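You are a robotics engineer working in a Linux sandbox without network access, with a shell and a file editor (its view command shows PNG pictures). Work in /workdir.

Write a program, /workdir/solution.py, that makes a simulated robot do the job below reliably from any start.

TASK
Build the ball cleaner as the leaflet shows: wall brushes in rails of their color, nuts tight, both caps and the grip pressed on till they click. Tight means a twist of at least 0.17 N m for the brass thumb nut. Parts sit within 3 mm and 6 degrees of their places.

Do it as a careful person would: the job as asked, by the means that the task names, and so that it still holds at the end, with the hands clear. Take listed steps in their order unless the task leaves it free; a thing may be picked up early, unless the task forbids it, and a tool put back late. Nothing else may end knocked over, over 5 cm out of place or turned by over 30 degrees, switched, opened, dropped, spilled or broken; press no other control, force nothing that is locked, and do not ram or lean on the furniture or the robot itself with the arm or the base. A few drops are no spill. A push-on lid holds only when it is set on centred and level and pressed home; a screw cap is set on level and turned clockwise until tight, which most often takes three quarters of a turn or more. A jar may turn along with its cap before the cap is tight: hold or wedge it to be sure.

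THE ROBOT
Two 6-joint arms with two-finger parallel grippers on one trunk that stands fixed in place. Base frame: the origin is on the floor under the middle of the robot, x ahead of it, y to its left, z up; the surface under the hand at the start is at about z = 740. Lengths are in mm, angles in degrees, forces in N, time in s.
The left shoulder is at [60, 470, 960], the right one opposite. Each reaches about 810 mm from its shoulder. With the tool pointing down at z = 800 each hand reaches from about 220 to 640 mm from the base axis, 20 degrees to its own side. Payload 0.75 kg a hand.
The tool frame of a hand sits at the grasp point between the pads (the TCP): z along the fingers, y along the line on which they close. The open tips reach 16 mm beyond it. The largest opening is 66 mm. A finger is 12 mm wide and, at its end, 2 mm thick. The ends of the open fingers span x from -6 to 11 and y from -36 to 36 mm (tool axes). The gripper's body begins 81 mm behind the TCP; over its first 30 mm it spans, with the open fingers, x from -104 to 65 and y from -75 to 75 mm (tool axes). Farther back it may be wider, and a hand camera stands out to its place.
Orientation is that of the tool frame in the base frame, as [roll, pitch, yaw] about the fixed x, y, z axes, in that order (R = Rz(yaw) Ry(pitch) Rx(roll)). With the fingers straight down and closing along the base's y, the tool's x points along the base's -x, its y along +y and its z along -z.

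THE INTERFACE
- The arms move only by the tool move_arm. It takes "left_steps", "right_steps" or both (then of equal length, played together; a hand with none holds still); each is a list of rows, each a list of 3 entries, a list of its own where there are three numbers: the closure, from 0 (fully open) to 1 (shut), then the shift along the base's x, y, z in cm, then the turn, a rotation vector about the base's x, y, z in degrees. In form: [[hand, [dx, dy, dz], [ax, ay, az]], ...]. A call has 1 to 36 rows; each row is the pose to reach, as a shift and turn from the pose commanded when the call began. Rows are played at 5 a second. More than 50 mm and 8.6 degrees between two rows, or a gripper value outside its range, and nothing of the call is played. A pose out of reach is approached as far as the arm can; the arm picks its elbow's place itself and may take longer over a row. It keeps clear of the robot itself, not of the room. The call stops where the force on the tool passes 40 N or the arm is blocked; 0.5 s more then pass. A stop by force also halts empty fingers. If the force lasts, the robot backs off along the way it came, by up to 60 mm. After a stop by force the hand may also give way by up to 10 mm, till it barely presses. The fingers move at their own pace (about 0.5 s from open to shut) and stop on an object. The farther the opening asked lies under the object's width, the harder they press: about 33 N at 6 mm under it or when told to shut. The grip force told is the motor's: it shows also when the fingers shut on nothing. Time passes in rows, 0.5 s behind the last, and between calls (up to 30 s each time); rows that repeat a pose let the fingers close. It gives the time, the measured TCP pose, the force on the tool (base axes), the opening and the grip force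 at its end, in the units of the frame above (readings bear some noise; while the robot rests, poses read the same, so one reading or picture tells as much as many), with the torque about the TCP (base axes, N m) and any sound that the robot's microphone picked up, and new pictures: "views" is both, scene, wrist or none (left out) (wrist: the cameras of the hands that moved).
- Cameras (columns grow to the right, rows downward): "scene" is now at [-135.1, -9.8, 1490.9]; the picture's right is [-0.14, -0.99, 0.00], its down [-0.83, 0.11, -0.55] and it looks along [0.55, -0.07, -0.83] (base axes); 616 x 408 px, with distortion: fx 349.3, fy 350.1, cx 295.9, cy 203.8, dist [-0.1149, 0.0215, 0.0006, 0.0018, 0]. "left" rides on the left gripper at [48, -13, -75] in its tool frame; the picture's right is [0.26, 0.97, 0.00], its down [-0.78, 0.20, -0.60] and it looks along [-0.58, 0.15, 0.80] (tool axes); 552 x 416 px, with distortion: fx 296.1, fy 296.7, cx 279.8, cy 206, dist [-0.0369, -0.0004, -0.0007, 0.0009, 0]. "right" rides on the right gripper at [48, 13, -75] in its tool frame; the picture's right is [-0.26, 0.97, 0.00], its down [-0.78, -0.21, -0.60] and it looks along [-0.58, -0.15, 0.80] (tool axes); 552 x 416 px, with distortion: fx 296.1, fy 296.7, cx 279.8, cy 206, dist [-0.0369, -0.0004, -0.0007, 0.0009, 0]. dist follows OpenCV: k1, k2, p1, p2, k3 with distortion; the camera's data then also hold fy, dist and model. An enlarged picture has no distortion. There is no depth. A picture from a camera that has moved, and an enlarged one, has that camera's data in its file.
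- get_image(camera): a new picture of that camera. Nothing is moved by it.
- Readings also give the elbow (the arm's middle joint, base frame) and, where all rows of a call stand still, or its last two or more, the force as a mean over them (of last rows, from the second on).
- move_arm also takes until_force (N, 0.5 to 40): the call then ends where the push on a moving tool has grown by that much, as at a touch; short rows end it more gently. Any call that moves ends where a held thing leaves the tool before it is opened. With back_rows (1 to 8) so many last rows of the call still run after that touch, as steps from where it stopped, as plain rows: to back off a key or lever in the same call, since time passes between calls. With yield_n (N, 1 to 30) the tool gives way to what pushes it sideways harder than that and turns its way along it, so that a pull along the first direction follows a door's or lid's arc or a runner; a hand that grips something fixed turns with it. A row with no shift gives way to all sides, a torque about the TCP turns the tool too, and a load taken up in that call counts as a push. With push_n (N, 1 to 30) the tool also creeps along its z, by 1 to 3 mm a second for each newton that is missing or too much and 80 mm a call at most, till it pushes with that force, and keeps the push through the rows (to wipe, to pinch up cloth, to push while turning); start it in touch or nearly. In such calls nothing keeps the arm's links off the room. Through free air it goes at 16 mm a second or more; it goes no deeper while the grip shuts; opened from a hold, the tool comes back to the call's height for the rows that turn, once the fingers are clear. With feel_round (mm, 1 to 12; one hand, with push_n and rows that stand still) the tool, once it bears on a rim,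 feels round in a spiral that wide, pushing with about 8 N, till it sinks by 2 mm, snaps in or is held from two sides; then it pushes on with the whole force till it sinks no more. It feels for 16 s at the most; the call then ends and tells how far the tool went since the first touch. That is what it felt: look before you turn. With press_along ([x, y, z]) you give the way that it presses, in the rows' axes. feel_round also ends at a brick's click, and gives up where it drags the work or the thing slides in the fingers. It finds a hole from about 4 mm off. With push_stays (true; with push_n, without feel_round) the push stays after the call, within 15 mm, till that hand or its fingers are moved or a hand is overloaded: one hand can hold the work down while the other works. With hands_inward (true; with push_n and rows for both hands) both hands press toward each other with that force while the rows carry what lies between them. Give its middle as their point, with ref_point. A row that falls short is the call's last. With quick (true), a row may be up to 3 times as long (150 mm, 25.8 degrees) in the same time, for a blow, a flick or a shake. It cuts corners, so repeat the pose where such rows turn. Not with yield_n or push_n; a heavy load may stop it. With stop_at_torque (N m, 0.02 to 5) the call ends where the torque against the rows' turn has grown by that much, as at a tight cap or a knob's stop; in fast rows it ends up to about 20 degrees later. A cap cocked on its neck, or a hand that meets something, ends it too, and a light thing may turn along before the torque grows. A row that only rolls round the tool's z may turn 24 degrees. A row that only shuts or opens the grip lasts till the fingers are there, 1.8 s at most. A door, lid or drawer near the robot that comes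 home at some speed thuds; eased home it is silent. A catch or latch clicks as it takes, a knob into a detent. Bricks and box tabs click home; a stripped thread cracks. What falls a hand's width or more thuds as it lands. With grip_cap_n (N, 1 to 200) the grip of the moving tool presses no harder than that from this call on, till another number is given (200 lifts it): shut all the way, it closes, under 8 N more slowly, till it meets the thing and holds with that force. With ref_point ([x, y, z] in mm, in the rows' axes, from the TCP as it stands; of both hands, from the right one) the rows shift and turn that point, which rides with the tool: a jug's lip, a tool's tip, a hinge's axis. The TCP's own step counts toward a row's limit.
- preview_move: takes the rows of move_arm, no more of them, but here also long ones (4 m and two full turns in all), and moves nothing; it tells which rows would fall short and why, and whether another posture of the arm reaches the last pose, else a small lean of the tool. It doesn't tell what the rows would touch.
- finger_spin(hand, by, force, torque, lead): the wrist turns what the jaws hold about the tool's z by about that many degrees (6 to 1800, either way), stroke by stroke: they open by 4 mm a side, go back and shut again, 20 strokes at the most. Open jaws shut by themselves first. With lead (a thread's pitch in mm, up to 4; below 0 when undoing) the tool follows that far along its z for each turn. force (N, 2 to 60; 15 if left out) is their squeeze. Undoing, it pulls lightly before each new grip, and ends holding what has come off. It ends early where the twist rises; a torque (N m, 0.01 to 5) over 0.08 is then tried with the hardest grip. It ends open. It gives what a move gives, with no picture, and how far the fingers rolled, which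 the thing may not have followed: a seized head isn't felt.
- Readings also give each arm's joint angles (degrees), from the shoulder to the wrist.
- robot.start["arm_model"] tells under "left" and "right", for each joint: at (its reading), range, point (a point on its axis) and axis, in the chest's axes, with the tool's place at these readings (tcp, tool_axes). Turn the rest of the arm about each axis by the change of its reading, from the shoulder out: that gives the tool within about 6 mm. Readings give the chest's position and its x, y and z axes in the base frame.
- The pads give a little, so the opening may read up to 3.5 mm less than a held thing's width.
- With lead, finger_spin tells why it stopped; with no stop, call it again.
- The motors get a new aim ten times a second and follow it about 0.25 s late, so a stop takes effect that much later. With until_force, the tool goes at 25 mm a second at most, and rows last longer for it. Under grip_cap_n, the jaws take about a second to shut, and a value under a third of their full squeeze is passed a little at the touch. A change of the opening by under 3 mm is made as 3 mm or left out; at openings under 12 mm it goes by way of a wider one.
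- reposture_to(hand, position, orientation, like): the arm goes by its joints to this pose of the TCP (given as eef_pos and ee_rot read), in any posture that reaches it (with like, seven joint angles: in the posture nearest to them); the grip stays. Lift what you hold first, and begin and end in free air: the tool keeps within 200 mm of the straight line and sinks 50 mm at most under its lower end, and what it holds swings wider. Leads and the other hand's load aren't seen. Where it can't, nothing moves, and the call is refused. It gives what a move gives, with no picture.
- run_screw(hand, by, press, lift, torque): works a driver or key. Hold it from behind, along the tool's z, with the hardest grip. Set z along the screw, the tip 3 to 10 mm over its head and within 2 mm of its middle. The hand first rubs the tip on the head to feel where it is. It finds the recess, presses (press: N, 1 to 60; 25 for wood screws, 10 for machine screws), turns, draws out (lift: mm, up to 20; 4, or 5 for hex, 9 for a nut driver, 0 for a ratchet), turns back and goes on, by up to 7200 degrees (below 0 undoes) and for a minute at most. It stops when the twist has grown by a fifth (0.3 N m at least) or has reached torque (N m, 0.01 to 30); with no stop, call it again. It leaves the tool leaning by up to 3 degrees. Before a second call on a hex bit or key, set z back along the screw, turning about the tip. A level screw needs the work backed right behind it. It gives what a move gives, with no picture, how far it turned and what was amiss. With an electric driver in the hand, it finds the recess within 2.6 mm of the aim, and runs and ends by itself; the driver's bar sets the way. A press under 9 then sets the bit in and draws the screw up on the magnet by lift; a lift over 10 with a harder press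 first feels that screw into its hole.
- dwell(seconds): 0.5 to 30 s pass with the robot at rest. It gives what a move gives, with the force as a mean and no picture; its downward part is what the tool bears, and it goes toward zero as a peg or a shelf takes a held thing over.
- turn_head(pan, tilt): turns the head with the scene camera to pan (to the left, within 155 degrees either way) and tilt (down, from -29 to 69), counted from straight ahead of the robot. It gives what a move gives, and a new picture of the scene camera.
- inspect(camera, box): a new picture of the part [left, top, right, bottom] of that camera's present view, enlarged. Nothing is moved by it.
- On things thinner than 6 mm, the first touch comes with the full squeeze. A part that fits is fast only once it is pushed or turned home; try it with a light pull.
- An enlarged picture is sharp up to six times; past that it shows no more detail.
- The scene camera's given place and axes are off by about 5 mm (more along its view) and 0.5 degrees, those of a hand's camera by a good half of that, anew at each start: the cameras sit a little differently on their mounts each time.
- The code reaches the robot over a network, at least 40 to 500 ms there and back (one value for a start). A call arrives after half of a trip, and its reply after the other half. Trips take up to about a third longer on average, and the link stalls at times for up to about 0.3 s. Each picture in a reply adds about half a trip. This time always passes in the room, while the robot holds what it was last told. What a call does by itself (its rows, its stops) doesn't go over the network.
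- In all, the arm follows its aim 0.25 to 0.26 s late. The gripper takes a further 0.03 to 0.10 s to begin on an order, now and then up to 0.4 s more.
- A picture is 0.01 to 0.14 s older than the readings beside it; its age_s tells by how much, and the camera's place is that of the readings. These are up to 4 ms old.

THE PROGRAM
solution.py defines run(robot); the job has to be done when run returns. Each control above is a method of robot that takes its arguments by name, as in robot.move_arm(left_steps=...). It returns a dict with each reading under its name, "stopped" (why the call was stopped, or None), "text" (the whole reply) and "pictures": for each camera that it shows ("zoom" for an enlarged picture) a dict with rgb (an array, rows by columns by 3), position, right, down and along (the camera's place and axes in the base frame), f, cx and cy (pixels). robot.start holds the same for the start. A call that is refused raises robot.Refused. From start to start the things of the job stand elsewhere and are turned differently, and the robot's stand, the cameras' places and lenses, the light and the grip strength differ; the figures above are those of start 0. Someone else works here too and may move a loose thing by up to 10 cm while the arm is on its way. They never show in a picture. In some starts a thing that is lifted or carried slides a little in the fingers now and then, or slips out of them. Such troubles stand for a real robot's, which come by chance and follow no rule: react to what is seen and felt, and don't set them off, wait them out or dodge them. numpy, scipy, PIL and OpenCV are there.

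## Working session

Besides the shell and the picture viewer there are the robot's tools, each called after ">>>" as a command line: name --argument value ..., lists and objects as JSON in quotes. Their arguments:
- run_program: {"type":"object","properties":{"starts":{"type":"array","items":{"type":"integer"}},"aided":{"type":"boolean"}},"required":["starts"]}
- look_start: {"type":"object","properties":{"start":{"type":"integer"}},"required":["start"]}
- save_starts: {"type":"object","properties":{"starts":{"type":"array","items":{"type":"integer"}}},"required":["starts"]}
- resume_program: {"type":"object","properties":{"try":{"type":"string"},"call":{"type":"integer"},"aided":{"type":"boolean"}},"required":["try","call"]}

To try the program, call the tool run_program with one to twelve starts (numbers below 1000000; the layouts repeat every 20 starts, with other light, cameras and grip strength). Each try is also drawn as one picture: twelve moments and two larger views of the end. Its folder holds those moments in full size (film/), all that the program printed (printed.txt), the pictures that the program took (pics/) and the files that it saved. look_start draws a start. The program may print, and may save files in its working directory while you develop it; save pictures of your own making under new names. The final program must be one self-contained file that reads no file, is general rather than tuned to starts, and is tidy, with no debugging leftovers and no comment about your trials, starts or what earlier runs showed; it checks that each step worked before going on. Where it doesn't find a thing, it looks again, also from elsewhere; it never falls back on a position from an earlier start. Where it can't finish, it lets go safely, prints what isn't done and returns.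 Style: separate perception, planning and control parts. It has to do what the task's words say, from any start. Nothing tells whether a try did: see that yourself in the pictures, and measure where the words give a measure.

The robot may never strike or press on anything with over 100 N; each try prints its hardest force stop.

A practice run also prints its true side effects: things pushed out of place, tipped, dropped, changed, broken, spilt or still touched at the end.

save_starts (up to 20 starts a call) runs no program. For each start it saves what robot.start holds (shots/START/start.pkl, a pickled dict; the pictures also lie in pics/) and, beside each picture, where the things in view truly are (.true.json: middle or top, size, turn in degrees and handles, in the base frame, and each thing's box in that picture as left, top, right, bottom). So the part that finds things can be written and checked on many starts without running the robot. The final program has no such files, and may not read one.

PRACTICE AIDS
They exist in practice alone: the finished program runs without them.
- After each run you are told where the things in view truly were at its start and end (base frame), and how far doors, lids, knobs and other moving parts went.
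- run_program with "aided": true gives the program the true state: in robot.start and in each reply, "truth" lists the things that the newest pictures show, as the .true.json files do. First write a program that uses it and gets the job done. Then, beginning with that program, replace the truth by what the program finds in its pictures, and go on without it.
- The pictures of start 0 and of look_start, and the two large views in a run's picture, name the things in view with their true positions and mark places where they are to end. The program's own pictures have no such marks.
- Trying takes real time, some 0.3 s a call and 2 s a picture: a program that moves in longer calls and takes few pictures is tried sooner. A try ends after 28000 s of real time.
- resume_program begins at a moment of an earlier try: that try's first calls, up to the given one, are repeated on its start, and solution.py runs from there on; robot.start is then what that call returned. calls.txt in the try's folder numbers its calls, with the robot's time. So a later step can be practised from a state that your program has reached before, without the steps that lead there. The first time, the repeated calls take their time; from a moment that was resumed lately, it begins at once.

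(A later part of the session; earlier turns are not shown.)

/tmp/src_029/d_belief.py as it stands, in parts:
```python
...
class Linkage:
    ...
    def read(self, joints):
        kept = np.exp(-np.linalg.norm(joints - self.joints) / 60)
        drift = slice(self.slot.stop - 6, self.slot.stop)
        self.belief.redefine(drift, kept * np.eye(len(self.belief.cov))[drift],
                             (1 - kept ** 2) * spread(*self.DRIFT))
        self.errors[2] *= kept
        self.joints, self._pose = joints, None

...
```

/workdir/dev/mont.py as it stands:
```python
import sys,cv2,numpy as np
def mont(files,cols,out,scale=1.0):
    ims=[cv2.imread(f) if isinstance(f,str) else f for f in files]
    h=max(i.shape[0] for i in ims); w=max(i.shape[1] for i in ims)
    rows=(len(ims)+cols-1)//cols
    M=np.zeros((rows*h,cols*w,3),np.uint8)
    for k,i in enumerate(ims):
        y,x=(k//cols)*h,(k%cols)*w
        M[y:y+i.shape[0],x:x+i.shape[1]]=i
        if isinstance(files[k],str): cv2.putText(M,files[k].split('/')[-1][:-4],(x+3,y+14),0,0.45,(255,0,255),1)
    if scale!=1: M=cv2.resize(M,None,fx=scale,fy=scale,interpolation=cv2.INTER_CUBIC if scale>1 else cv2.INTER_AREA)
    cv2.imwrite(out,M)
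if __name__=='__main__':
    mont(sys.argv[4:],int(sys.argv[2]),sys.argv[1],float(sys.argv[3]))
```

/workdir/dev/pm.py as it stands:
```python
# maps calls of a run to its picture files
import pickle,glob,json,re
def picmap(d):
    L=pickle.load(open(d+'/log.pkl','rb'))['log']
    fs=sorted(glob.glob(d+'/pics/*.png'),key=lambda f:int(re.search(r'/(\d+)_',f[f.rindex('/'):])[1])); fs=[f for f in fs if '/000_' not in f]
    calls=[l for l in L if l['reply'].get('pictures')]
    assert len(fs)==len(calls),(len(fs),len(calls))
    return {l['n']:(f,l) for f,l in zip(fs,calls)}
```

```bash
cd /workdir; cut -c1-260 runs/030_start112/say.txt | head -60
```

```text
[0 0.0] layout 6
[0 0.0]   fit left fingers+ share 0.92 n 130 twist [ 5.6 -1.6 -3.8  0.   0.3 -0.1] 0.1s 
[0 0.0]   fit right fingers+ share 0.93 n 130 twist [-0.4 -1.3 -0.4  0.3 -0.1 -0. ] 0.1s 
[1 4.1] move l by [ 11.4 416.6 -33.5] off [4.3 0.  0.8] Fz 1.4 w 66.0
[1 4.1] move r by [ -34.4 -363.2  -25.4] off [-0.4 -1.   0.7] Fz 1.1 w 66.0
[2 5.4]   SIGHT board 1.36 [ 567. -291.  740.] y180 t0 | 1.31 [ 567. -291.  740.] y-0 t0 | 1.30 [564. 281. 740.] y1 t0 | 1.28 [564. 281. 740.] y-179 t0
[2 5.4]   fit scene board share 0.72 n 307 twist [-4.1  1.5 -5.  -0.2  0.1 -0.1] 0.1s 
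[2 5.4]   SIGHT board 1.32 [564. 280. 740.] y-179 t0 | 1.31 [564. 280. 740.] y1 t0 | 1.09 [584. 261. 740.] y91 t0 | -0.21 [ 588. -113.  740.] y90 t0
[2 5.4]   fit scene board share 0.70 n 307 twist [-1.5 -0.5 -1.8  0.2  0.   0. ] 0.1s 
[2 5.4]   SIGHT tub 1.19 [481. -10. 740.] y-175 t0 | 1.18 [481. -10. 740.] y5 t0 | 1.09 [481. -10. 740.] y-85 t0 | 1.04 [481. -10. 740.] y95 t0
[2 5.4]   fit scene tub share 0.57 n 700 twist [ 0.9 -0.2  1.3  0.  -0.1 -0. ] 0.1s 
[3 5.4]   fit scene tub share 0.59 n 700 twist [ 3.5  0.6  2.4  0.  -0.  -0.2] 0.2s 
[4 5.4]   fit scene board share 0.75 n 307 twist [ 0.9  0.6 -0.7  0.1  0.2 -0.2] 0.1s 
[5 5.4]   fit scene board share 0.66 n 307 twist [-0.4  0.9 -1.9  0.1  0.2 -0.1] 0.1s 
[5 5.4]   SIGHT lid 1.25 [ 600. -354.  751.] y-1 t0 | 0.92 [ 600. -354.  751.] y109 t0 | 0.86 [ 600. -354.  751.] y-32 t0 | 0.86 [ 600. -353.  751.] y-141 t0
[5 5.4]   fit scene lid share 0.77 n 542 twist [-0.1  0.   2.5 -0.1 -0.1  0. ] 0.1s 
[5 5.4]   SIGHT seal ring 1.19 [604. 347. 744.] y1 t0 | 1.14 [605. 347. 744.] y111 t0 | 1.12 [605. 347. 743.] y-109 t0 | 1.05 [605. 347. 743.] y-139 t0
[5 5.4]   fit scene seal ring share 0.69 n 582 twist [-0.3 -0.2 -4.1  0.1  0.1 -0.1] 0.1s 
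[5 5.4]   REALIGN 0
[5 5.4]   SIGHT floor brush 1.04 [600. 345. 748.] y0 t0
[5 5.4]   fit scene floor brush share 0.70 n 176 twist [ 0.4  0.2  0.6 -0.  -0.   0. ] 0.1s 
[5 5.4]   SIGHT rotor 1.23 [474. 281. 748.] y61 t0 | 1.20 [474. 281. 748.] y-59 t0 | 1.20 [474. 281. 748.] y-179 t0 | -0.40 [474. 281. 748.] y-30 t0
[5 5.4]   fit scene rotor share 0.79 n 300 twist [ 0.4 -0.4 -0.7  0.1 -0.1 -0. ] 0.1s 
[5 5.4]   REALIGN 0
[5 5.4]   SIGHT red wall brush 1.22 [462. 166. 748.] y2 t0 | 1.21 [603. 167. 748.] y2 t0 | 0.79 [608. 158. 748.] y-57 t0 | -0.33 [619. 163. 748.] y-77 t0
[5 5.4]   fit scene red wall brush share 0.73 n 116 twist [ 0.2 -0.5 -0.   0.3  0.1 -1. ] 0.1s 
[5 5.4]   SIGHT blue wall brush 1.26 [533. 167. 748.] y3 t0 | 1.26 [673. 168. 748.] y3 t0 | 1.26 [533. 167. 748.] y3 t0 | 0.71 [682. 157. 748.] y-92 t0
[5 5.4]   fit scene blue wall brush share 0.75 n 116 twist [-0.5 -0.3  0.   0.1  0.  -0.2] 0.1s 
[5 5.4]   SIGHT red wall brush 1.21 [603. 167. 748.] y2 t0 | 1.21 [603. 167. 748.] y2 t0 | 1.16 [606. 168. 748.] y14 t0 | 0.94 [613. 164. 748.] y-40 t0
[5 5.4]   fit scene red wall brush share 0.74 n 116 twist [ 0.3  0.  -0.4 -0.   0.  -0.1] 0.1s 
[5 5.4]   SIGHT blue wall brush 1.26 [673. 168. 748.] y3 t0 | 1.25 [673. 168. 748.] y3 t0 | 0.75 [660. 183. 748.] y101 t0 | 0.75 [665. 169. 748.] y-28 t0
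[5 5.4]   fit scene blue wall brush share 0.79 n 117 twist [-1.9 -0.4  2.1  0.1  0.  -0.1] 0.1s 
[5 5.4]   SIGHT port cap 1.42 [ 471. -179.  749.] y-0 t0
[5 5.4]   fit scene port cap share 0.92 n 117 twist [ 1.4 -0.4  2.   0.  -0.   0. ] 0.0s 
[5 5.4]   SIGHT crank 1.19 [ 464. -256.  748.] y-1 t0 | -0.22 [716. 161. 748.] y11 t0 | -0.23 [ 462. -316.  748.] y177 t0 | -0.42 [ 495. -125.  739.] y-102 t0
[5 5.4]   fit scene crank share 0.74 n 219 twist [ 0.3 -0.2 -0.4  0.  -0.  -0.1] 0.1s 
[5 5.4]   SIGHT grip 1.34 [ 466. -402.  748.] y-0 t0 | 1.34 [ 466. -402.  748.] y0 t0 | 1.34 [ 466. -401.  748.] y0 t0
[5 5.4]   fit scene grip share 0.81 n 104 twist [-1.4  0.9 -1.8  0.  -0.   0. ] 0.0s 
[5 5.4]   SIGHT bushing 1.45 [466. 386. 748.] y0 t0 | 1.45 [466. 386. 748.] y-0 t0
[5 5.4]   fit scene bushing share 0.93 n 108 twist [-0.6 -0.4 -0.9 -0.   0.   0. ] 0.0s 
[5 5.4]   SIGHT nut 1.32 [ 610. -167.  748.] y-0 t0 | 1.32 [ 544. -166.  748.] y-0 t0 | 1.26 [ 675. -168.  748.] y-0 t0 | 0.78 [589. 307. 748.] y-0 t0
[5 5.4]   fit scene nut share 0.81 n 75 twist [-1.4  0.3 -1.5 -0.   0.   0. ] 0.0s 
[5 5.4]   SIGHT nut 1.32 [ 544. -166.  748.] y-0 t0 | 1.26 [ 675. -168.  748.] y0 t0 | 0.78 [589. 307. 748.] y-0 t0 | 0.75 [570. 317. 748.] y-0 t0
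[5 5.4]   fit scene nut share 0.83 n 73 twist [-0.9  0.3 -1.   0.   0.  -0. ] 0.0s 
[5 5.4]   SIGHT nut 1.25 [ 675. -168.  748.] y0 t0 | 0.78 [589. 307. 748.] y0 t0 | 0.76 [570. 317. 748.] y-0 t0 | 0.74 [580. 321. 748.] y-0 t0
[5 5.4]   fit scene nut share 0.77 n 76 twist [-1.3  0.3 -1.2  0.   0.  -0. ] 0.0s 
[5 5.4]   SIGHT shaft cap 1.45 [ 529. -230.  748.] y-0 t0 | 1.45 [ 529. -230.  748.] y0 t0 | 1.45 [ 529. -230.  748.] y-0 t0 | -0.44 [ 569. -368.  748.] y0 t0
[5 5.4]   fit scene shaft cap share 0.88 n 59 twist [-0.5  0.2 -0.3 -0.  -0.1  0. ] 0.0s 
[5 5.4] SURVEY 24s missing [] board [ 567. -292.  739.] 179; board [565. 282. 739.] -179; tub [481.  -9. 739.] -175; lid [ 600. -354.  763.] -1; seal ring [604. 346. 756.] 1; floor brush [600. 344. 748.] -179; rotor [473. 281. 748.] 61; red wall brush [462. 16
[5 5.4] MISHAP no hand can reach the tub
[7 32.2]   fit scene tub share 0.58 n 700 twist [ 2.6 -0.1  2.5  0.  -0.  -0. ] 0.2s 
[8 32.2]   fit scene board+ share 0.78 n 700 twist [-0.9 -0.3 -0.8 -0.   0.   0. ] 0.1s 
[8 32.2]   fit scene lid share 0.76 n 542 twist [ 0.   0.  -0.1 -0.  -0.  -0. ] 0.1s 
[8 32.2]   fit scene port cap share 0.92 n 117 twist [ 0.9 -0.4  1.3 -0.  -0.  -0. ] 0.0s 
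[8 32.2]   fit scene crank share 0.75 n 219 twist [ 0.8 -0.2 -0.9  0.  -0.  -0. ] 0.1s 
[8 32.2]   fit scene grip share 0.81 n 104 twist [-1.6  1.  -2.   0.   0.  -0. ] 0.0s 
[8 32.2]   fit scene nut share 0.81 n 75 twist [-0.9  0.2 -0.9  0.   0.  -0. ] 0.0s 
[8 32.2]   fit scene nut share 0.82 n 73 twist [-2.   0.4 -2.1  0.   0.  -0. ] 0.0s 
[8 32.2]   fit scene nut share 0.76 n 76 twist [-0.4  0.1 -0.5 -0.   0.  -0. ] 0.0s 
[8 32.2]   fit scene shaft cap share 0.89 n 59 twist [-0.4  0.1 -0.5 -0.  -0.1  0. ] 0.0s 
```

```bash
cd /workdir && for s in 113 116 117 118 119; do echo == $s; awk "/STEP seal ring/{f=1} /STEP lid/{f=0} f" runs/030_start$s/say.txt | grep -E "SIGHT|HUNT|TRUE|MISHAP|APPROACH|REALIGN|in hand" | cut -c1-210 | sed 's/.name.: .seal ring., //; s/.size.: .188.0, 178.0, 5.0., //' | head -24; done
```

```text
== 113
[85 139.6] ===== APPROACH seal ring left [ 0. 75.  0.] yaw 0 lean 0 tilt 0 w 9 at [591. 360. 757.]
[96 153.2]   in hand [-0.6 -0.1  1.7 -0.  -0.6 -0. ]
[98 160.0] MISHAP the seal ring was let go
[109 165.6]   SIGHT seal ring -0.25 [292. -43. 814.] y3 t0 | -0.27 [292. -43. 814.] y3 t0 | -0.29 [293. -58. 772.] y3 t20 | -0.29 [293. -43. 798.] y3 t0
[109 165.6]   HUNT seal ring [290. -45.] False [290.1 -44.6 877.7] tilt 1 35s
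[109 165.6]     TRUE {'centre': [347.0, -18.0, 804.0], 'yaw': -82.0, 'tilt': 39, 'foot_top_z': [727.0, 880.0]}
[115 165.6]   SIGHT seal ring -0.26 [292. -43. 814.] y3 t0 | -0.27 [292. -43. 814.] y4 t0 | -0.28 [293. -43. 753.] y3 t0 | -0.29 [292. -58. 772.] y3 t20
[115 165.6]   HUNT seal ring [292   0] False [290.1 -44.6 877.7] tilt 1 39s
[115 165.6]     TRUE {'centre': [347.0, -18.0, 804.0], 'yaw': -82.0, 'tilt': 39, 'foot_top_z': [727.0, 880.0]}
[121 165.6]   SIGHT seal ring 1.17 [141. 607. 802.] y12 t20 | 1.15 [148. 557. 784.] y-68 t20 | 0.93 [125. 610. 743.] y73 t20 | 0.85 [156. 603. 766.] y160 t20
[121 165.6]   REALIGN 110
[121 165.6]   HUNT seal ring [292 390] True [176.3 626.5 840.7] tilt 67 22s
[121 165.6] ===== APPROACH seal ring left [ 70. -26.   0.] yaw -110 lean 26 tilt 41 w 9 at [176. 626. 841.]
[130 273.4] MISHAP the fingers missed the seal ring
[139 277.1]   SIGHT seal ring 1.07 [150. 587. 781.] y166 t20 | 0.56 [124. 586. 749.] y18 t20 | 0.56 [118. 583. 755.] y15 t20 | 0.56 [128. 583. 755.] y-77 t0
[139 277.1]   REALIGN 110
[139 277.1]   HUNT seal ring [176. 626.] True [183.7 576.6 809.3] tilt 66 12s
[139 277.1] MISHAP no hand can bring the seal ring to its place
[147 292.6]   SIGHT seal ring 0.60 [130. 598. 769.] y117 t0 | 0.57 [119. 560. 770.] y-91 t0 | 0.56 [121. 564. 766.] y-91 t0 | 0.54 [114. 574. 787.] y-1 t20
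[147 292.6]   HUNT seal ring [184. 577.] False [183.7 576.6 809.3] tilt 66 13s
[151 292.6]   SIGHT seal ring -0.29 [301. -56. 770.] y-89 t20 | -0.29 [306. -50. 771.] y3 t20 | -0.29 [307. -50. 771.] y3 t20 | -0.29 [293. -58. 772.] y3 t20
[151 292.6]   HUNT seal ring [292   0] False [183.7 576.6 809.3] tilt 66 37s
[151 292.6]     TRUE {'centre': [347.0, -18.0, 804.0], 'yaw': -82.0, 'tilt': 39, 'foot_top_z': [727.0, 880.0]}
[155 292.6]   SIGHT seal ring 1.30 [145. 472. 791.] y39 t20 | 1.29 [145. 537. 748.] y42 t0 | 1.11 [147. 499. 788.] y105 t20 | 0.87 [148. 600. 767.] y93 t20
== 116
[92 187.8] ===== APPROACH seal ring left [ 0. 75.  0.] yaw 0 lean 0 tilt 0 w 9 at [605. 363. 758.]
[106 209.8]   in hand [1.1 0.  1.1 0.7 0.1 0. ]
[108 218.6] MISHAP the seal ring was let go
[119 225.1]   SIGHT seal ring 0.64 [278. -34. 768.] y5 t20 | 0.63 [276. -38. 766.] y100 t20 | 0.63 [290. -40. 770.] y-3 t20 | 0.63 [289. -39. 768.] y107 t20
[119 225.1]   HUNT seal ring [291. -40.] False [290.7 -39.7 885.7] tilt 0 38s
[119 225.1]     TRUE {'centre': [365.0, 10.0, 788.0], 'yaw': -93.0, 'tilt': 40, 'foot_top_z': [703.0, 874.0]}
[125 225.1]   SIGHT seal ring 0.63 [287. -29. 756.] y-64 t20 | 0.62 [285. -38. 765.] y29 t20 | 0.62 [290. -39. 766.] y107 t20 | 0.62 [280. -32. 766.] y0 t20
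[125 225.1]   HUNT seal ring [292   0] False [290.7 -39.7 885.7] tilt 0 36s
[125 225.1]     TRUE {'centre': [365.0, 10.0, 788.0], 'yaw': -93.0, 'tilt': 40, 'foot_top_z': [703.0, 874.0]}
[131 225.1]   SIGHT seal ring 1.02 [157. 577. 779.] y157 t20 | 1.00 [156. 589. 782.] y-46 t20 | 0.86 [126. 588. 791.] y-14 t20 | 0.63 [143. 584. 754.] y-129 t20
[131 225.1]   REALIGN -110
[131 225.1]   HUNT seal ring [292 390] True [189.2 573.7 809.8] tilt 66 23s
[131 225.1] MISHAP no hand can bring the seal ring to its place
[139 339.4]   SIGHT seal ring 1.04 [147. 580. 800.] y37 t20 | 0.96 [148. 590. 800.] y-155 t20 | 0.68 [148. 576. 791.] y163 t20 | 0.62 [145. 596. 774.] y-52 t20
[139 339.4]   REALIGN -110
[139 339.4]   HUNT seal ring [189. 574.] True [177.8 575.7 835.8] tilt 66 16s
[139 339.4] MISHAP no hand can bring the seal ring to its place
[147 363.0]   SIGHT seal ring 0.62 [139. 592. 801.] y12 t20 | 0.59 [150. 594. 790.] y-56 t20 | 0.58 [145. 600. 791.] y-147 t20 | 0.58 [115. 579. 771.] y-91 t20
[147 363.0]   HUNT seal ring [178. 576.] False [177.8 575.7 835.8] tilt 66 17s
[151 363.0]   SIGHT seal ring 0.63 [289. -39. 768.] y108 t20 | 0.63 [283. -37. 769.] y-91 t20 | 0.63 [289. -32. 751.] y-63 t20 | 0.63 [277. -32. 769.] y1 t20
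[151 363.0]   HUNT seal ring [292   0] False [177.8 575.7 835.8] tilt 66 37s
[151 363.0]     TRUE {'centre': [365.0, 10.0, 788.0], 'yaw': -93.0, 'tilt': 40, 'foot_top_z': [703.0, 874.0]}
[155 363.0]   SIGHT seal ring 1.18 [160. 427. 770.] y-41 t20 | 1.17 [164. 446. 760.] y4 t20 | 1.16 [159. 431. 771.] y46 t20 | 1.15 [159. 437. 772.] y-134 t20
[155 363.0]   REALIGN 0
== 117
[84 169.8] ===== APPROACH seal ring left [ 0. 75.  0.] yaw 0 lean 0 tilt 0 w 9 at [605. 356. 758.]
[94 186.0]   in hand [-0.1 -0.   1.4 -0.3 -0.5 -0. ]
[96 191.7] MISHAP the seal ring was let go
[105 196.6]   SIGHT seal ring 1.34 [587. 320. 703.] y1 t20 | 1.34 [600. 327. 731.] y1 t0 | 1.33 [612. 335. 705.] y1 t20 | 1.33 [613. 335. 704.] y1 t20
[105 196.6]   REALIGN 0
[105 196.6]   HUNT seal ring [576. 235.] True [600.6 327.4 745.6] tilt 0 27s
[105 196.6]     TRUE {'centre': [603.0, 333.0, 751.0], 'yaw': -89.0, 'tilt': 0, 'foot_top_z': [749.0, 754.0]}
[105 196.6] ===== APPROACH seal ring left [ 0. 75.  8.] yaw 0 lean 0 tilt 0 w 9 at [601. 327. 746.]
[113 242.2] MISHAP the fingers missed the seal ring
[122 247.4]   SIGHT seal ring 1.24 [617. 323. 702.] y-109 t20 | 1.24 [601. 328. 730.] y111 t0 | 1.24 [602. 328. 729.] y-109 t0 | 1.24 [587. 320. 704.] y1 t20
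[122 247.4]   REALIGN 110
[122 247.4]   HUNT seal ring [599. 327.] True [602.  328.2 743.9] tilt 0 29s
[122 247.4]     TRUE {'centre': [603.0, 333.0, 751.0], 'yaw': -89.0, 'tilt': 0, 'foot_top_z': [749.0, 754.0]}
[122 247.4] MISHAP no hand can bring the seal ring to its place
[130 283.4]   SIGHT seal ring 1.25 [585. 332. 704.] y-109 t20 | 1.24 [616. 323. 702.] y-109 t20 | 1.24 [600. 328. 734.] y-109 t0 | 1.24 [597. 318. 746.] y-109 t0
[130 283.4]   REALIGN 110
[130 283.4]   HUNT seal ring [602. 328.] True [602.  328.1 744. ] tilt 0 26s
[130 283.4]     TRUE {'centre': [603.0, 333.0, 751.0], 'yaw': -89.0, 'tilt': 0, 'foot_top_z': [749.0, 754.0]}
[130 283.4] MISHAP no hand can bring the seal ring to its place
[138 316.8]   SIGHT seal ring 1.24 [597. 318. 746.] y-109 t0 | 1.24 [602. 328. 730.] y-109 t0 | 1.24 [614. 322. 704.] y-109 t20 | 1.24 [587. 333. 703.] y-109 t20
[138 316.8]   REALIGN 110
[138 316.8]   HUNT seal ring [602. 328.] True [600.7 327.6 745.5] tilt 0 25s
[138 316.8]     TRUE {'centre': [603.0, 333.0, 751.0], 'yaw': -89.0, 'tilt': 0, 'foot_top_z': [749.0, 754.0]}
[138 316.8] ===== APPROACH seal ring left [ 0. 75.  8.] yaw 0 lean 0 tilt 0 w 9 at [601. 328. 746.]
== 118
[85 172.3] ===== APPROACH seal ring left [ 0. 75.  0.] yaw 0 lean 0 tilt 0 w 9 at [603. 345. 758.]
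[96 189.7]   in hand [-0.5 -0.2  1.1 -0.1 -0.6 -0.1]
[98 196.3] MISHAP the seal ring was let go
[107 201.8]   SIGHT seal ring 1.23 [510. 136. 729.] y-12 t20 | 1.22 [495. 131. 730.] y-7 t20 | 1.22 [510. 136. 729.] y-12 t20 | 1.22 [510. 136. 729.] y-12 t20
[107 201.8]   REALIGN 0
[107 201.8]   HUNT seal ring [462.  61.] True [508.7 127.1 773. ] tilt 28 38s
[107 201.8]     TRUE {'centre': [512.0, 124.0, 776.0], 'yaw': -104.0, 'tilt': 28, 'foot_top_z': [713.0, 839.0]}
[107 201.8] MISHAP no hand can bring the seal ring to its place
[115 246.8]   SIGHT seal ring 1.15 [499. 131. 728.] y-118 t20 | 1.14 [500. 131. 727.] y-118 t20 | 1.14 [512. 138. 729.] y-123 t20 | 1.14 [508. 134. 728.] y99 t20
[115 246.8]   REALIGN 110
[115 246.8]   HUNT seal ring [509. 127.] True [509.7 127.2 771.7] tilt 28 35s
[115 246.8]     TRUE {'centre': [512.0, 124.0, 776.0], 'yaw': -104.0, 'tilt': 28, 'foot_top_z': [713.0, 839.0]}
[115 246.8] MISHAP no hand can bring the seal ring to its place
[123 288.5]   SIGHT seal ring 1.14 [509. 134. 727.] y98 t20 | 1.14 [509. 135. 727.] y99 t20 | 1.13 [499. 130. 729.] y-118 t20 | 1.13 [499. 131. 729.] y-118 t20
[123 288.5]   REALIGN -110
[123 288.5]   HUNT seal ring [510. 127.] True [510.  127.4 771.4] tilt 28 30s
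[123 288.5]     TRUE {'centre': [512.0, 124.0, 776.0], 'yaw': -104.0, 'tilt': 28, 'foot_top_z': [713.0, 839.0]}
[123 288.5] MISHAP no hand can bring the seal ring to its place
[131 325.6]   SIGHT seal ring 1.14 [509. 135. 727.] y98 t20 | 1.13 [509. 134. 727.] y98 t20 | 1.13 [495. 131. 729.] y103 t20 | 1.13 [500. 131. 727.] y-118 t20
[131 325.6]   REALIGN -110
[131 325.6]   HUNT seal ring [510. 127.] True [510.3 127.5 771.3] tilt 28 31s
[131 325.6]     TRUE {'centre': [512.0, 124.0, 776.0], 'yaw': -104.0, 'tilt': 28, 'foot_top_z': [713.0, 839.0]}
[131 325.6] MISHAP no hand can bring the seal ring to its place
[139 363.6]   SIGHT seal ring 1.14 [500. 131. 728.] y-118 t20 | 1.14 [513. 138. 728.] y-123 t20 | 1.14 [500. 131. 727.] y-118 t20 | 1.13 [509. 134. 727.] y99 t20
== 119
[91 143.7] ===== APPROACH seal ring left [ 0. 75.  0.] yaw 0 lean 0 tilt 0 w 9 at [602. 366. 758.]
[102 157.0]   in hand [-0.7 -0.1  0.6  0.  -0.4 -0.1]
[104 164.0] MISHAP the seal ring was let go
[115 169.8]   SIGHT seal ring -0.25 [300. -43. 814.] y5 t0 | -0.25 [300. -43. 814.] y5 t0 | -0.26 [287. -37. 771.] y5 t20 | -0.26 [299. -28. 772.] y5 t20
[115 169.8]   HUNT seal ring [298. -47.] False [297.9 -47.1 878.2] tilt 0 35s
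[115 169.8]     TRUE {'centre': [359.0, -21.0, 804.0], 'yaw': -82.0, 'tilt': 37, 'foot_top_z': [732.0, 876.0]}
[121 169.8]   SIGHT seal ring 0.96 [339. -34. 763.] y-148 t20 | -0.24 [301. -43. 814.] y5 t0 | -0.25 [315. -50. 771.] y62 t20 | -0.25 [300. -43. 814.] y5 t0
[121 169.8]   HUNT seal ring [292   0] False [297.9 -47.1 878.2] tilt 0 40s
[121 169.8]     TRUE {'centre': [359.0, -21.0, 804.0], 'yaw': -82.0, 'tilt': 37, 'foot_top_z': [732.0, 876.0]}
[127 169.8]   SIGHT seal ring 0.69 [120. 601. 773.] y22 t20 | 0.67 [125. 572. 764.] y-84 t20 | 0.65 [106. 591. 811.] y-93 t20 | 0.64 [123. 594. 752.] y-26 t20
[127 169.8]   HUNT seal ring [292 390] False [297.9 -47.1 878.2] tilt 0 20s
[133 169.8]   SIGHT seal ring 1.22 [ 155. -587.  768.] y-161 t20 | 1.21 [ 155. -565.  769.] y50 t20 | 1.20 [ 167. -596.  801.] y-158 t0 | 1.15 [ 142. -599.  796.] y-45 t20
[133 169.8]   REALIGN 0
[133 169.8]   HUNT seal ring [ 292 -390] True [ 187.1 -583.7  798.7] tilt 66 22s
[133 169.8] MISHAP no hand can bring the seal ring to its place
[141 289.9]   SIGHT seal ring 0.79 [ 116. -569.  739.] y-142 t20 | 0.77 [ 113. -550.  744.] y163 t20 | 0.68 [  95. -585.  776.] y131 t0 | 0.63 [ 122. -571.  718.] y67 t20
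[141 289.9]   HUNT seal ring [ 187. -584.] False [ 187.1 -583.7  798.7] tilt 66 14s
[145 289.9]   SIGHT seal ring -0.26 [318. -40. 753.] y-63 t0 | -0.27 [301. -43. 754.] y5 t0 | -0.27 [301. -43. 799.] y5 t0 | -0.27 [302. -59. 772.] y5 t20
[145 289.9]   HUNT seal ring [292   0] False [ 187.1 -583.7  798.7] tilt 66 35s
[145 289.9]     TRUE {'centre': [359.0, -21.0, 804.0], 'yaw': -82.0, 'tilt': 37, 'foot_top_z': [732.0, 876.0]}
[149 289.9]   SIGHT seal ring 0.69 [114. 509. 745.] y37 t20 | 0.63 [113. 519. 748.] y131 t0 | 0.61 [119. 540. 743.] y55 t20 | 0.13 [135. 506. 731.] y-36 t20
[149 289.9]   HUNT seal ring [292 390] False [ 187.1 -583.7  798.7] tilt 66 21s
[153 289.9]   SIGHT seal ring 1.35 [ 164. -518.  814.] y-168 t0 | 1.32 [ 162. -547.  752.] y-58 t20 | 1.23 [ 142. -538.  797.] y-60 t20 | 1.21 [ 156. -570.  765.] y-169 t20
[153 289.9]   REALIGN 110
```

```bash
cd /workdir && cat dev/h1.py dev/replay.py; ls runs/030_start113/pics | sed -n '1,400p' | grep -E "^1(0[0-9]|1[0-5])_.*png"; python3 dev/mont.py /tmp/m.png 3 1.0 runs/030_start113/pics/105_zoom.png runs/030_start116/pics/115_zoom.png runs/030_start118/pics/104_zoom.png
```

```text
# replays the hunts of a run offline: python3 dev/h1.py RUN_DIR [name]
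import sys,glob,json,re,types
exec(''.join(open(f).read() for f in sorted(glob.glob('/workdir/src/*.py'))))
exec(open('/workdir/dev/pm.py').read())
from PIL import Image
np.set_printoptions(precision=2,suppress=True,linewidth=170)
def load(d):
    D=pickle.load(open(d+'/log.pkl','rb')); M=picmap(d); return D,M
def picture(M,n):
    f,l=M[n]; data=dict(list(l['reply']['pictures'].values())[0]); data['rgb']=np.array(Image.open(f).convert('RGB')); return Picture(data)
def scene_at(D,M,n,lost):
    start=dict(D['start']); start['pictures']={s:dict(json.load(open(glob.glob(M[min(M)][0].rsplit('/',1)[0]+f'/000_{s}.json')[0])),rgb=np.zeros((416,552,3),np.uint8)) for s in('left','right')}
    robot=types.SimpleNamespace(start=start); job=Job(robot); sc=job.scene
    reply=[l['reply'] for l in D['log'] if l['n']<=n and 'left_eef_pos' in l['reply']][-1]
    for a in job.body.arms: a.read(reply)
    fits=[f for f in D['fits'] if f['n']<=n and f['share']>0.45]
    head=[f for f in fits if f['cam']=='scene'][-1]['campose']
    nh=max(l['n'] for l in D['log'] if l['n']<=n and l['name']=='turn_head')
    sc.overview=picture(M,nh); sc.neck.put(None,head,np.eye(6)*.01); sc.white=table_colour(Shot(sc.overview,sc.head))
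    for t in sc.kit:
        if t.name==lost: continue
        for f in fits[::-1]:
            if f['name']==t.name and not any(o.parent and o.name==t.name and (np.linalg.norm((o.pose-f['world'])[:3,3])<(40 if t.name!='board' else 200)) for o in sc.kit):
                t.put(sc.table,inverse(sc.table.pose)@f['world'],np.eye(6)); break
    return job
if __name__=='__main__':
    d=sys.argv[1]; name=sys.argv[2]; D,M=load(d)
    _cf=colour_fit; _fit=fit; info={}
    for arg in sys.argv[3:]:
        n,x,y=map(int,arg.split(','))
        job=scene_at(D,M,n,name); sc=job.scene; thing=[t for t in sc.kit if t.name==name][0]
        l=M[n][1]; cam=sc.head
        if l['name']=='get_image':
            arm=[a for a in job.body.arms if a.side==l['args']['camera']][0]; cam=arm.camera
            cp=[f for f in D['fits'] if f['n']==n][-1]['campose']; cam.local=inverse(arm.tool.pose)@cp
        shot=Shot(picture(M,n),cam)
        stances=[laid_out(thing)]+[Stance(r,FALLEN_SLACK,True) for r in rests(name)]
        white=sc.white if cam is sc.head else table_colour(shot)
        for s in sc.sightings(shot,thing,Area(np.array([x,y]),(15,15) if cam is sc.head else (110,110)),stances)[:3]:
            g=inverse(cam.pose)@s.ground; i,b=colour_fit(shot.picture,white,thing.model,g@s.stance.rest)
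            f=fit(shot.picture,[(thing.model,s.stance.rest)],g,np.eye(6)*.01,sc.blockers(shot))
            print(n,f'{s.score:.2f} share {f.share:.2f} n {f.count} in {i:.2f} beside {b:.2f}',s.ground[:3,3].round(),round(yaw_of(s.ground)),round(tilt_of(s.stance.rest)))
exec(open('dev/off.py').read())
class Replay:
    """Replays a run's replies in order."""
    class Refused(Exception): pass
    def __init__(s, run):
        s.run = run; D = pickle.load(open(f'{run}/log.pkl', 'rb')); s.log = D['log']; s.i = 0
        s.files = sorted(f for f in glob.glob(f'{run}/pics/*.png') if not os.path.basename(f).startswith('000'))
        k = 0
        for e in s.log:
            for c, p in (e['reply'].get('pictures') or {}).items():
                p['file'] = s.files[k]; k += 1
        s.start = dict(D['start']); s.start['pictures'] = {}
        for c in ('scene', 'left', 'right'):
            j = json.load(open(f'{run}/pics/000_{c}.json')); j['rgb'] = cv2.imread(f'{run}/pics/000_{c}.png')[:, :, ::-1].copy(); s.start['pictures'][c] = j
    def reply(s, i):
        r = s.log[i]['reply']
        for p in (r.get('pictures') or {}).values(): p['rgb'] = cv2.imread(p['file'])[:, :, ::-1].copy()
        return r
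    def __getattr__(s, name):
        def f(**kw):
            assert s.log[s.i]['name'] == name, (s.i, name, s.log[s.i]['name']); s.i += 1
            return s.reply(s.i - 1)
        return f
101_left.png
104_left.png
108_left.png
113_left.png
114_zoom.png[ WARN:0@0.008] global loadsave.cpp:275 findDecoder imread_('runs/030_start113/pics/105_zoom.png'): can't open/read file: check file path/integrity
[ WARN:0@0.008] global loadsave.cpp:275 findDecoder imread_('runs/030_start116/pics/115_zoom.png'): can't open/read file: check file path/integrity
[ WARN:0@0.008] global loadsave.cpp:275 findDecoder imread_('runs/030_start118/pics/104_zoom.png'): can't open/read file: check file path/integrity
Traceback (most recent call last):
  File "/workdir/dev/mont.py", line 14, in <module>
    mont(sys.argv[4:],int(sys.argv[2]),sys.argv[1],float(sys.argv[3]))
    ~~~~^^^^^^^^^^^^^^^^^^^^^^^^^^^^^^^^^^^^^^^^^^^^^^^^^^^^^^^^^^^^^^
  File "/workdir/dev/mont.py", line 4, in mont
    h=max(i.shape[0] for i in ims); w=max(i.shape[1] for i in ims)
  File "/workdir/dev/mont.py", line 4, in <genexpr>
    h=max(i.shape[0] for i in ims); w=max(i.shape[1] for i in ims)
          ^^^^^^^
AttributeError: 'NoneType' object has no attribute 'shape'
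```

View /tmp/m.png

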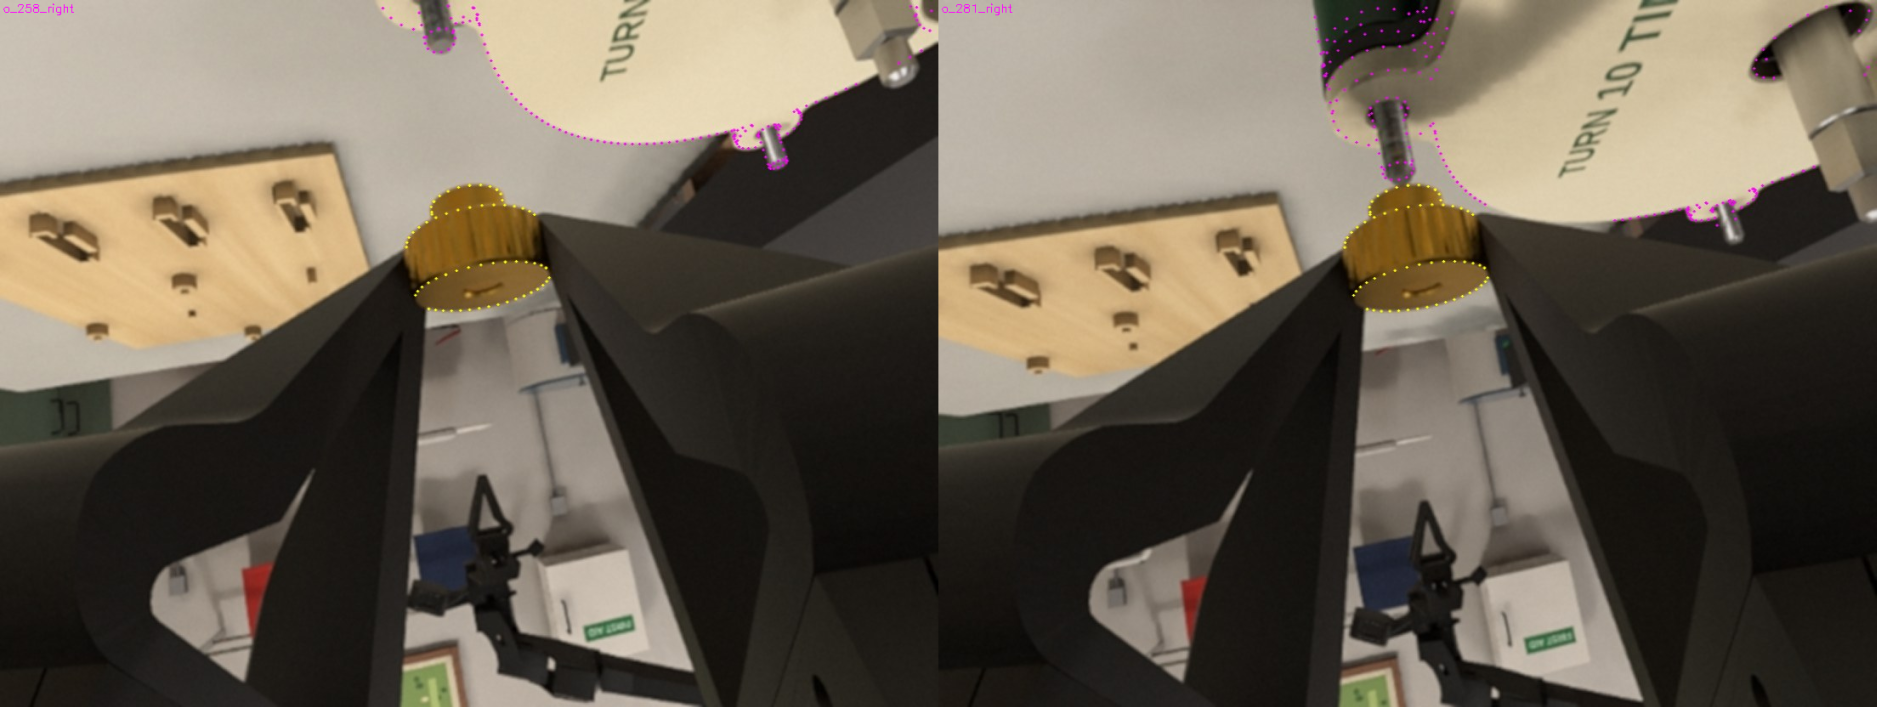

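```bash
cd /workdir && cat dev/pm.py; cat > dev/pf.py <<'EOF'
# python3 dev/pf.py RUN:n ... -> picture files
import sys,pickle,glob,os
exec(open('/workdir/dev/pm.py').read())
for a in sys.argv[1:]:
    d,n=a.split(':'); print(picmap('runs/'+d)[int(n)][0])
EOF
python3 dev/mont.py /tmp/m.png 3 1.0 $(python3 dev/pf.py 030_start113:104 030_start116:114 030_start118:104 029_start336:188 030_start112:3 030_start112:2)
```

```text
# maps calls of a run to its picture files
import pickle,glob,json,re
def picmap(d):
    L=pickle.load(open(d+'/log.pkl','rb'))['log']
    fs=sorted(glob.glob(d+'/pics/*.png'),key=lambda f:int(re.search(r'/(\d+)_',f[f.rindex('/'):])[1])); fs=[f for f in fs if '/000_' not in f]
    calls=[l for l in L if l['reply'].get('pictures')]
    assert len(fs)==len(calls),(len(fs),len(calls))
    return {l['n']:(f,l) for f,l in zip(fs,calls)}
```

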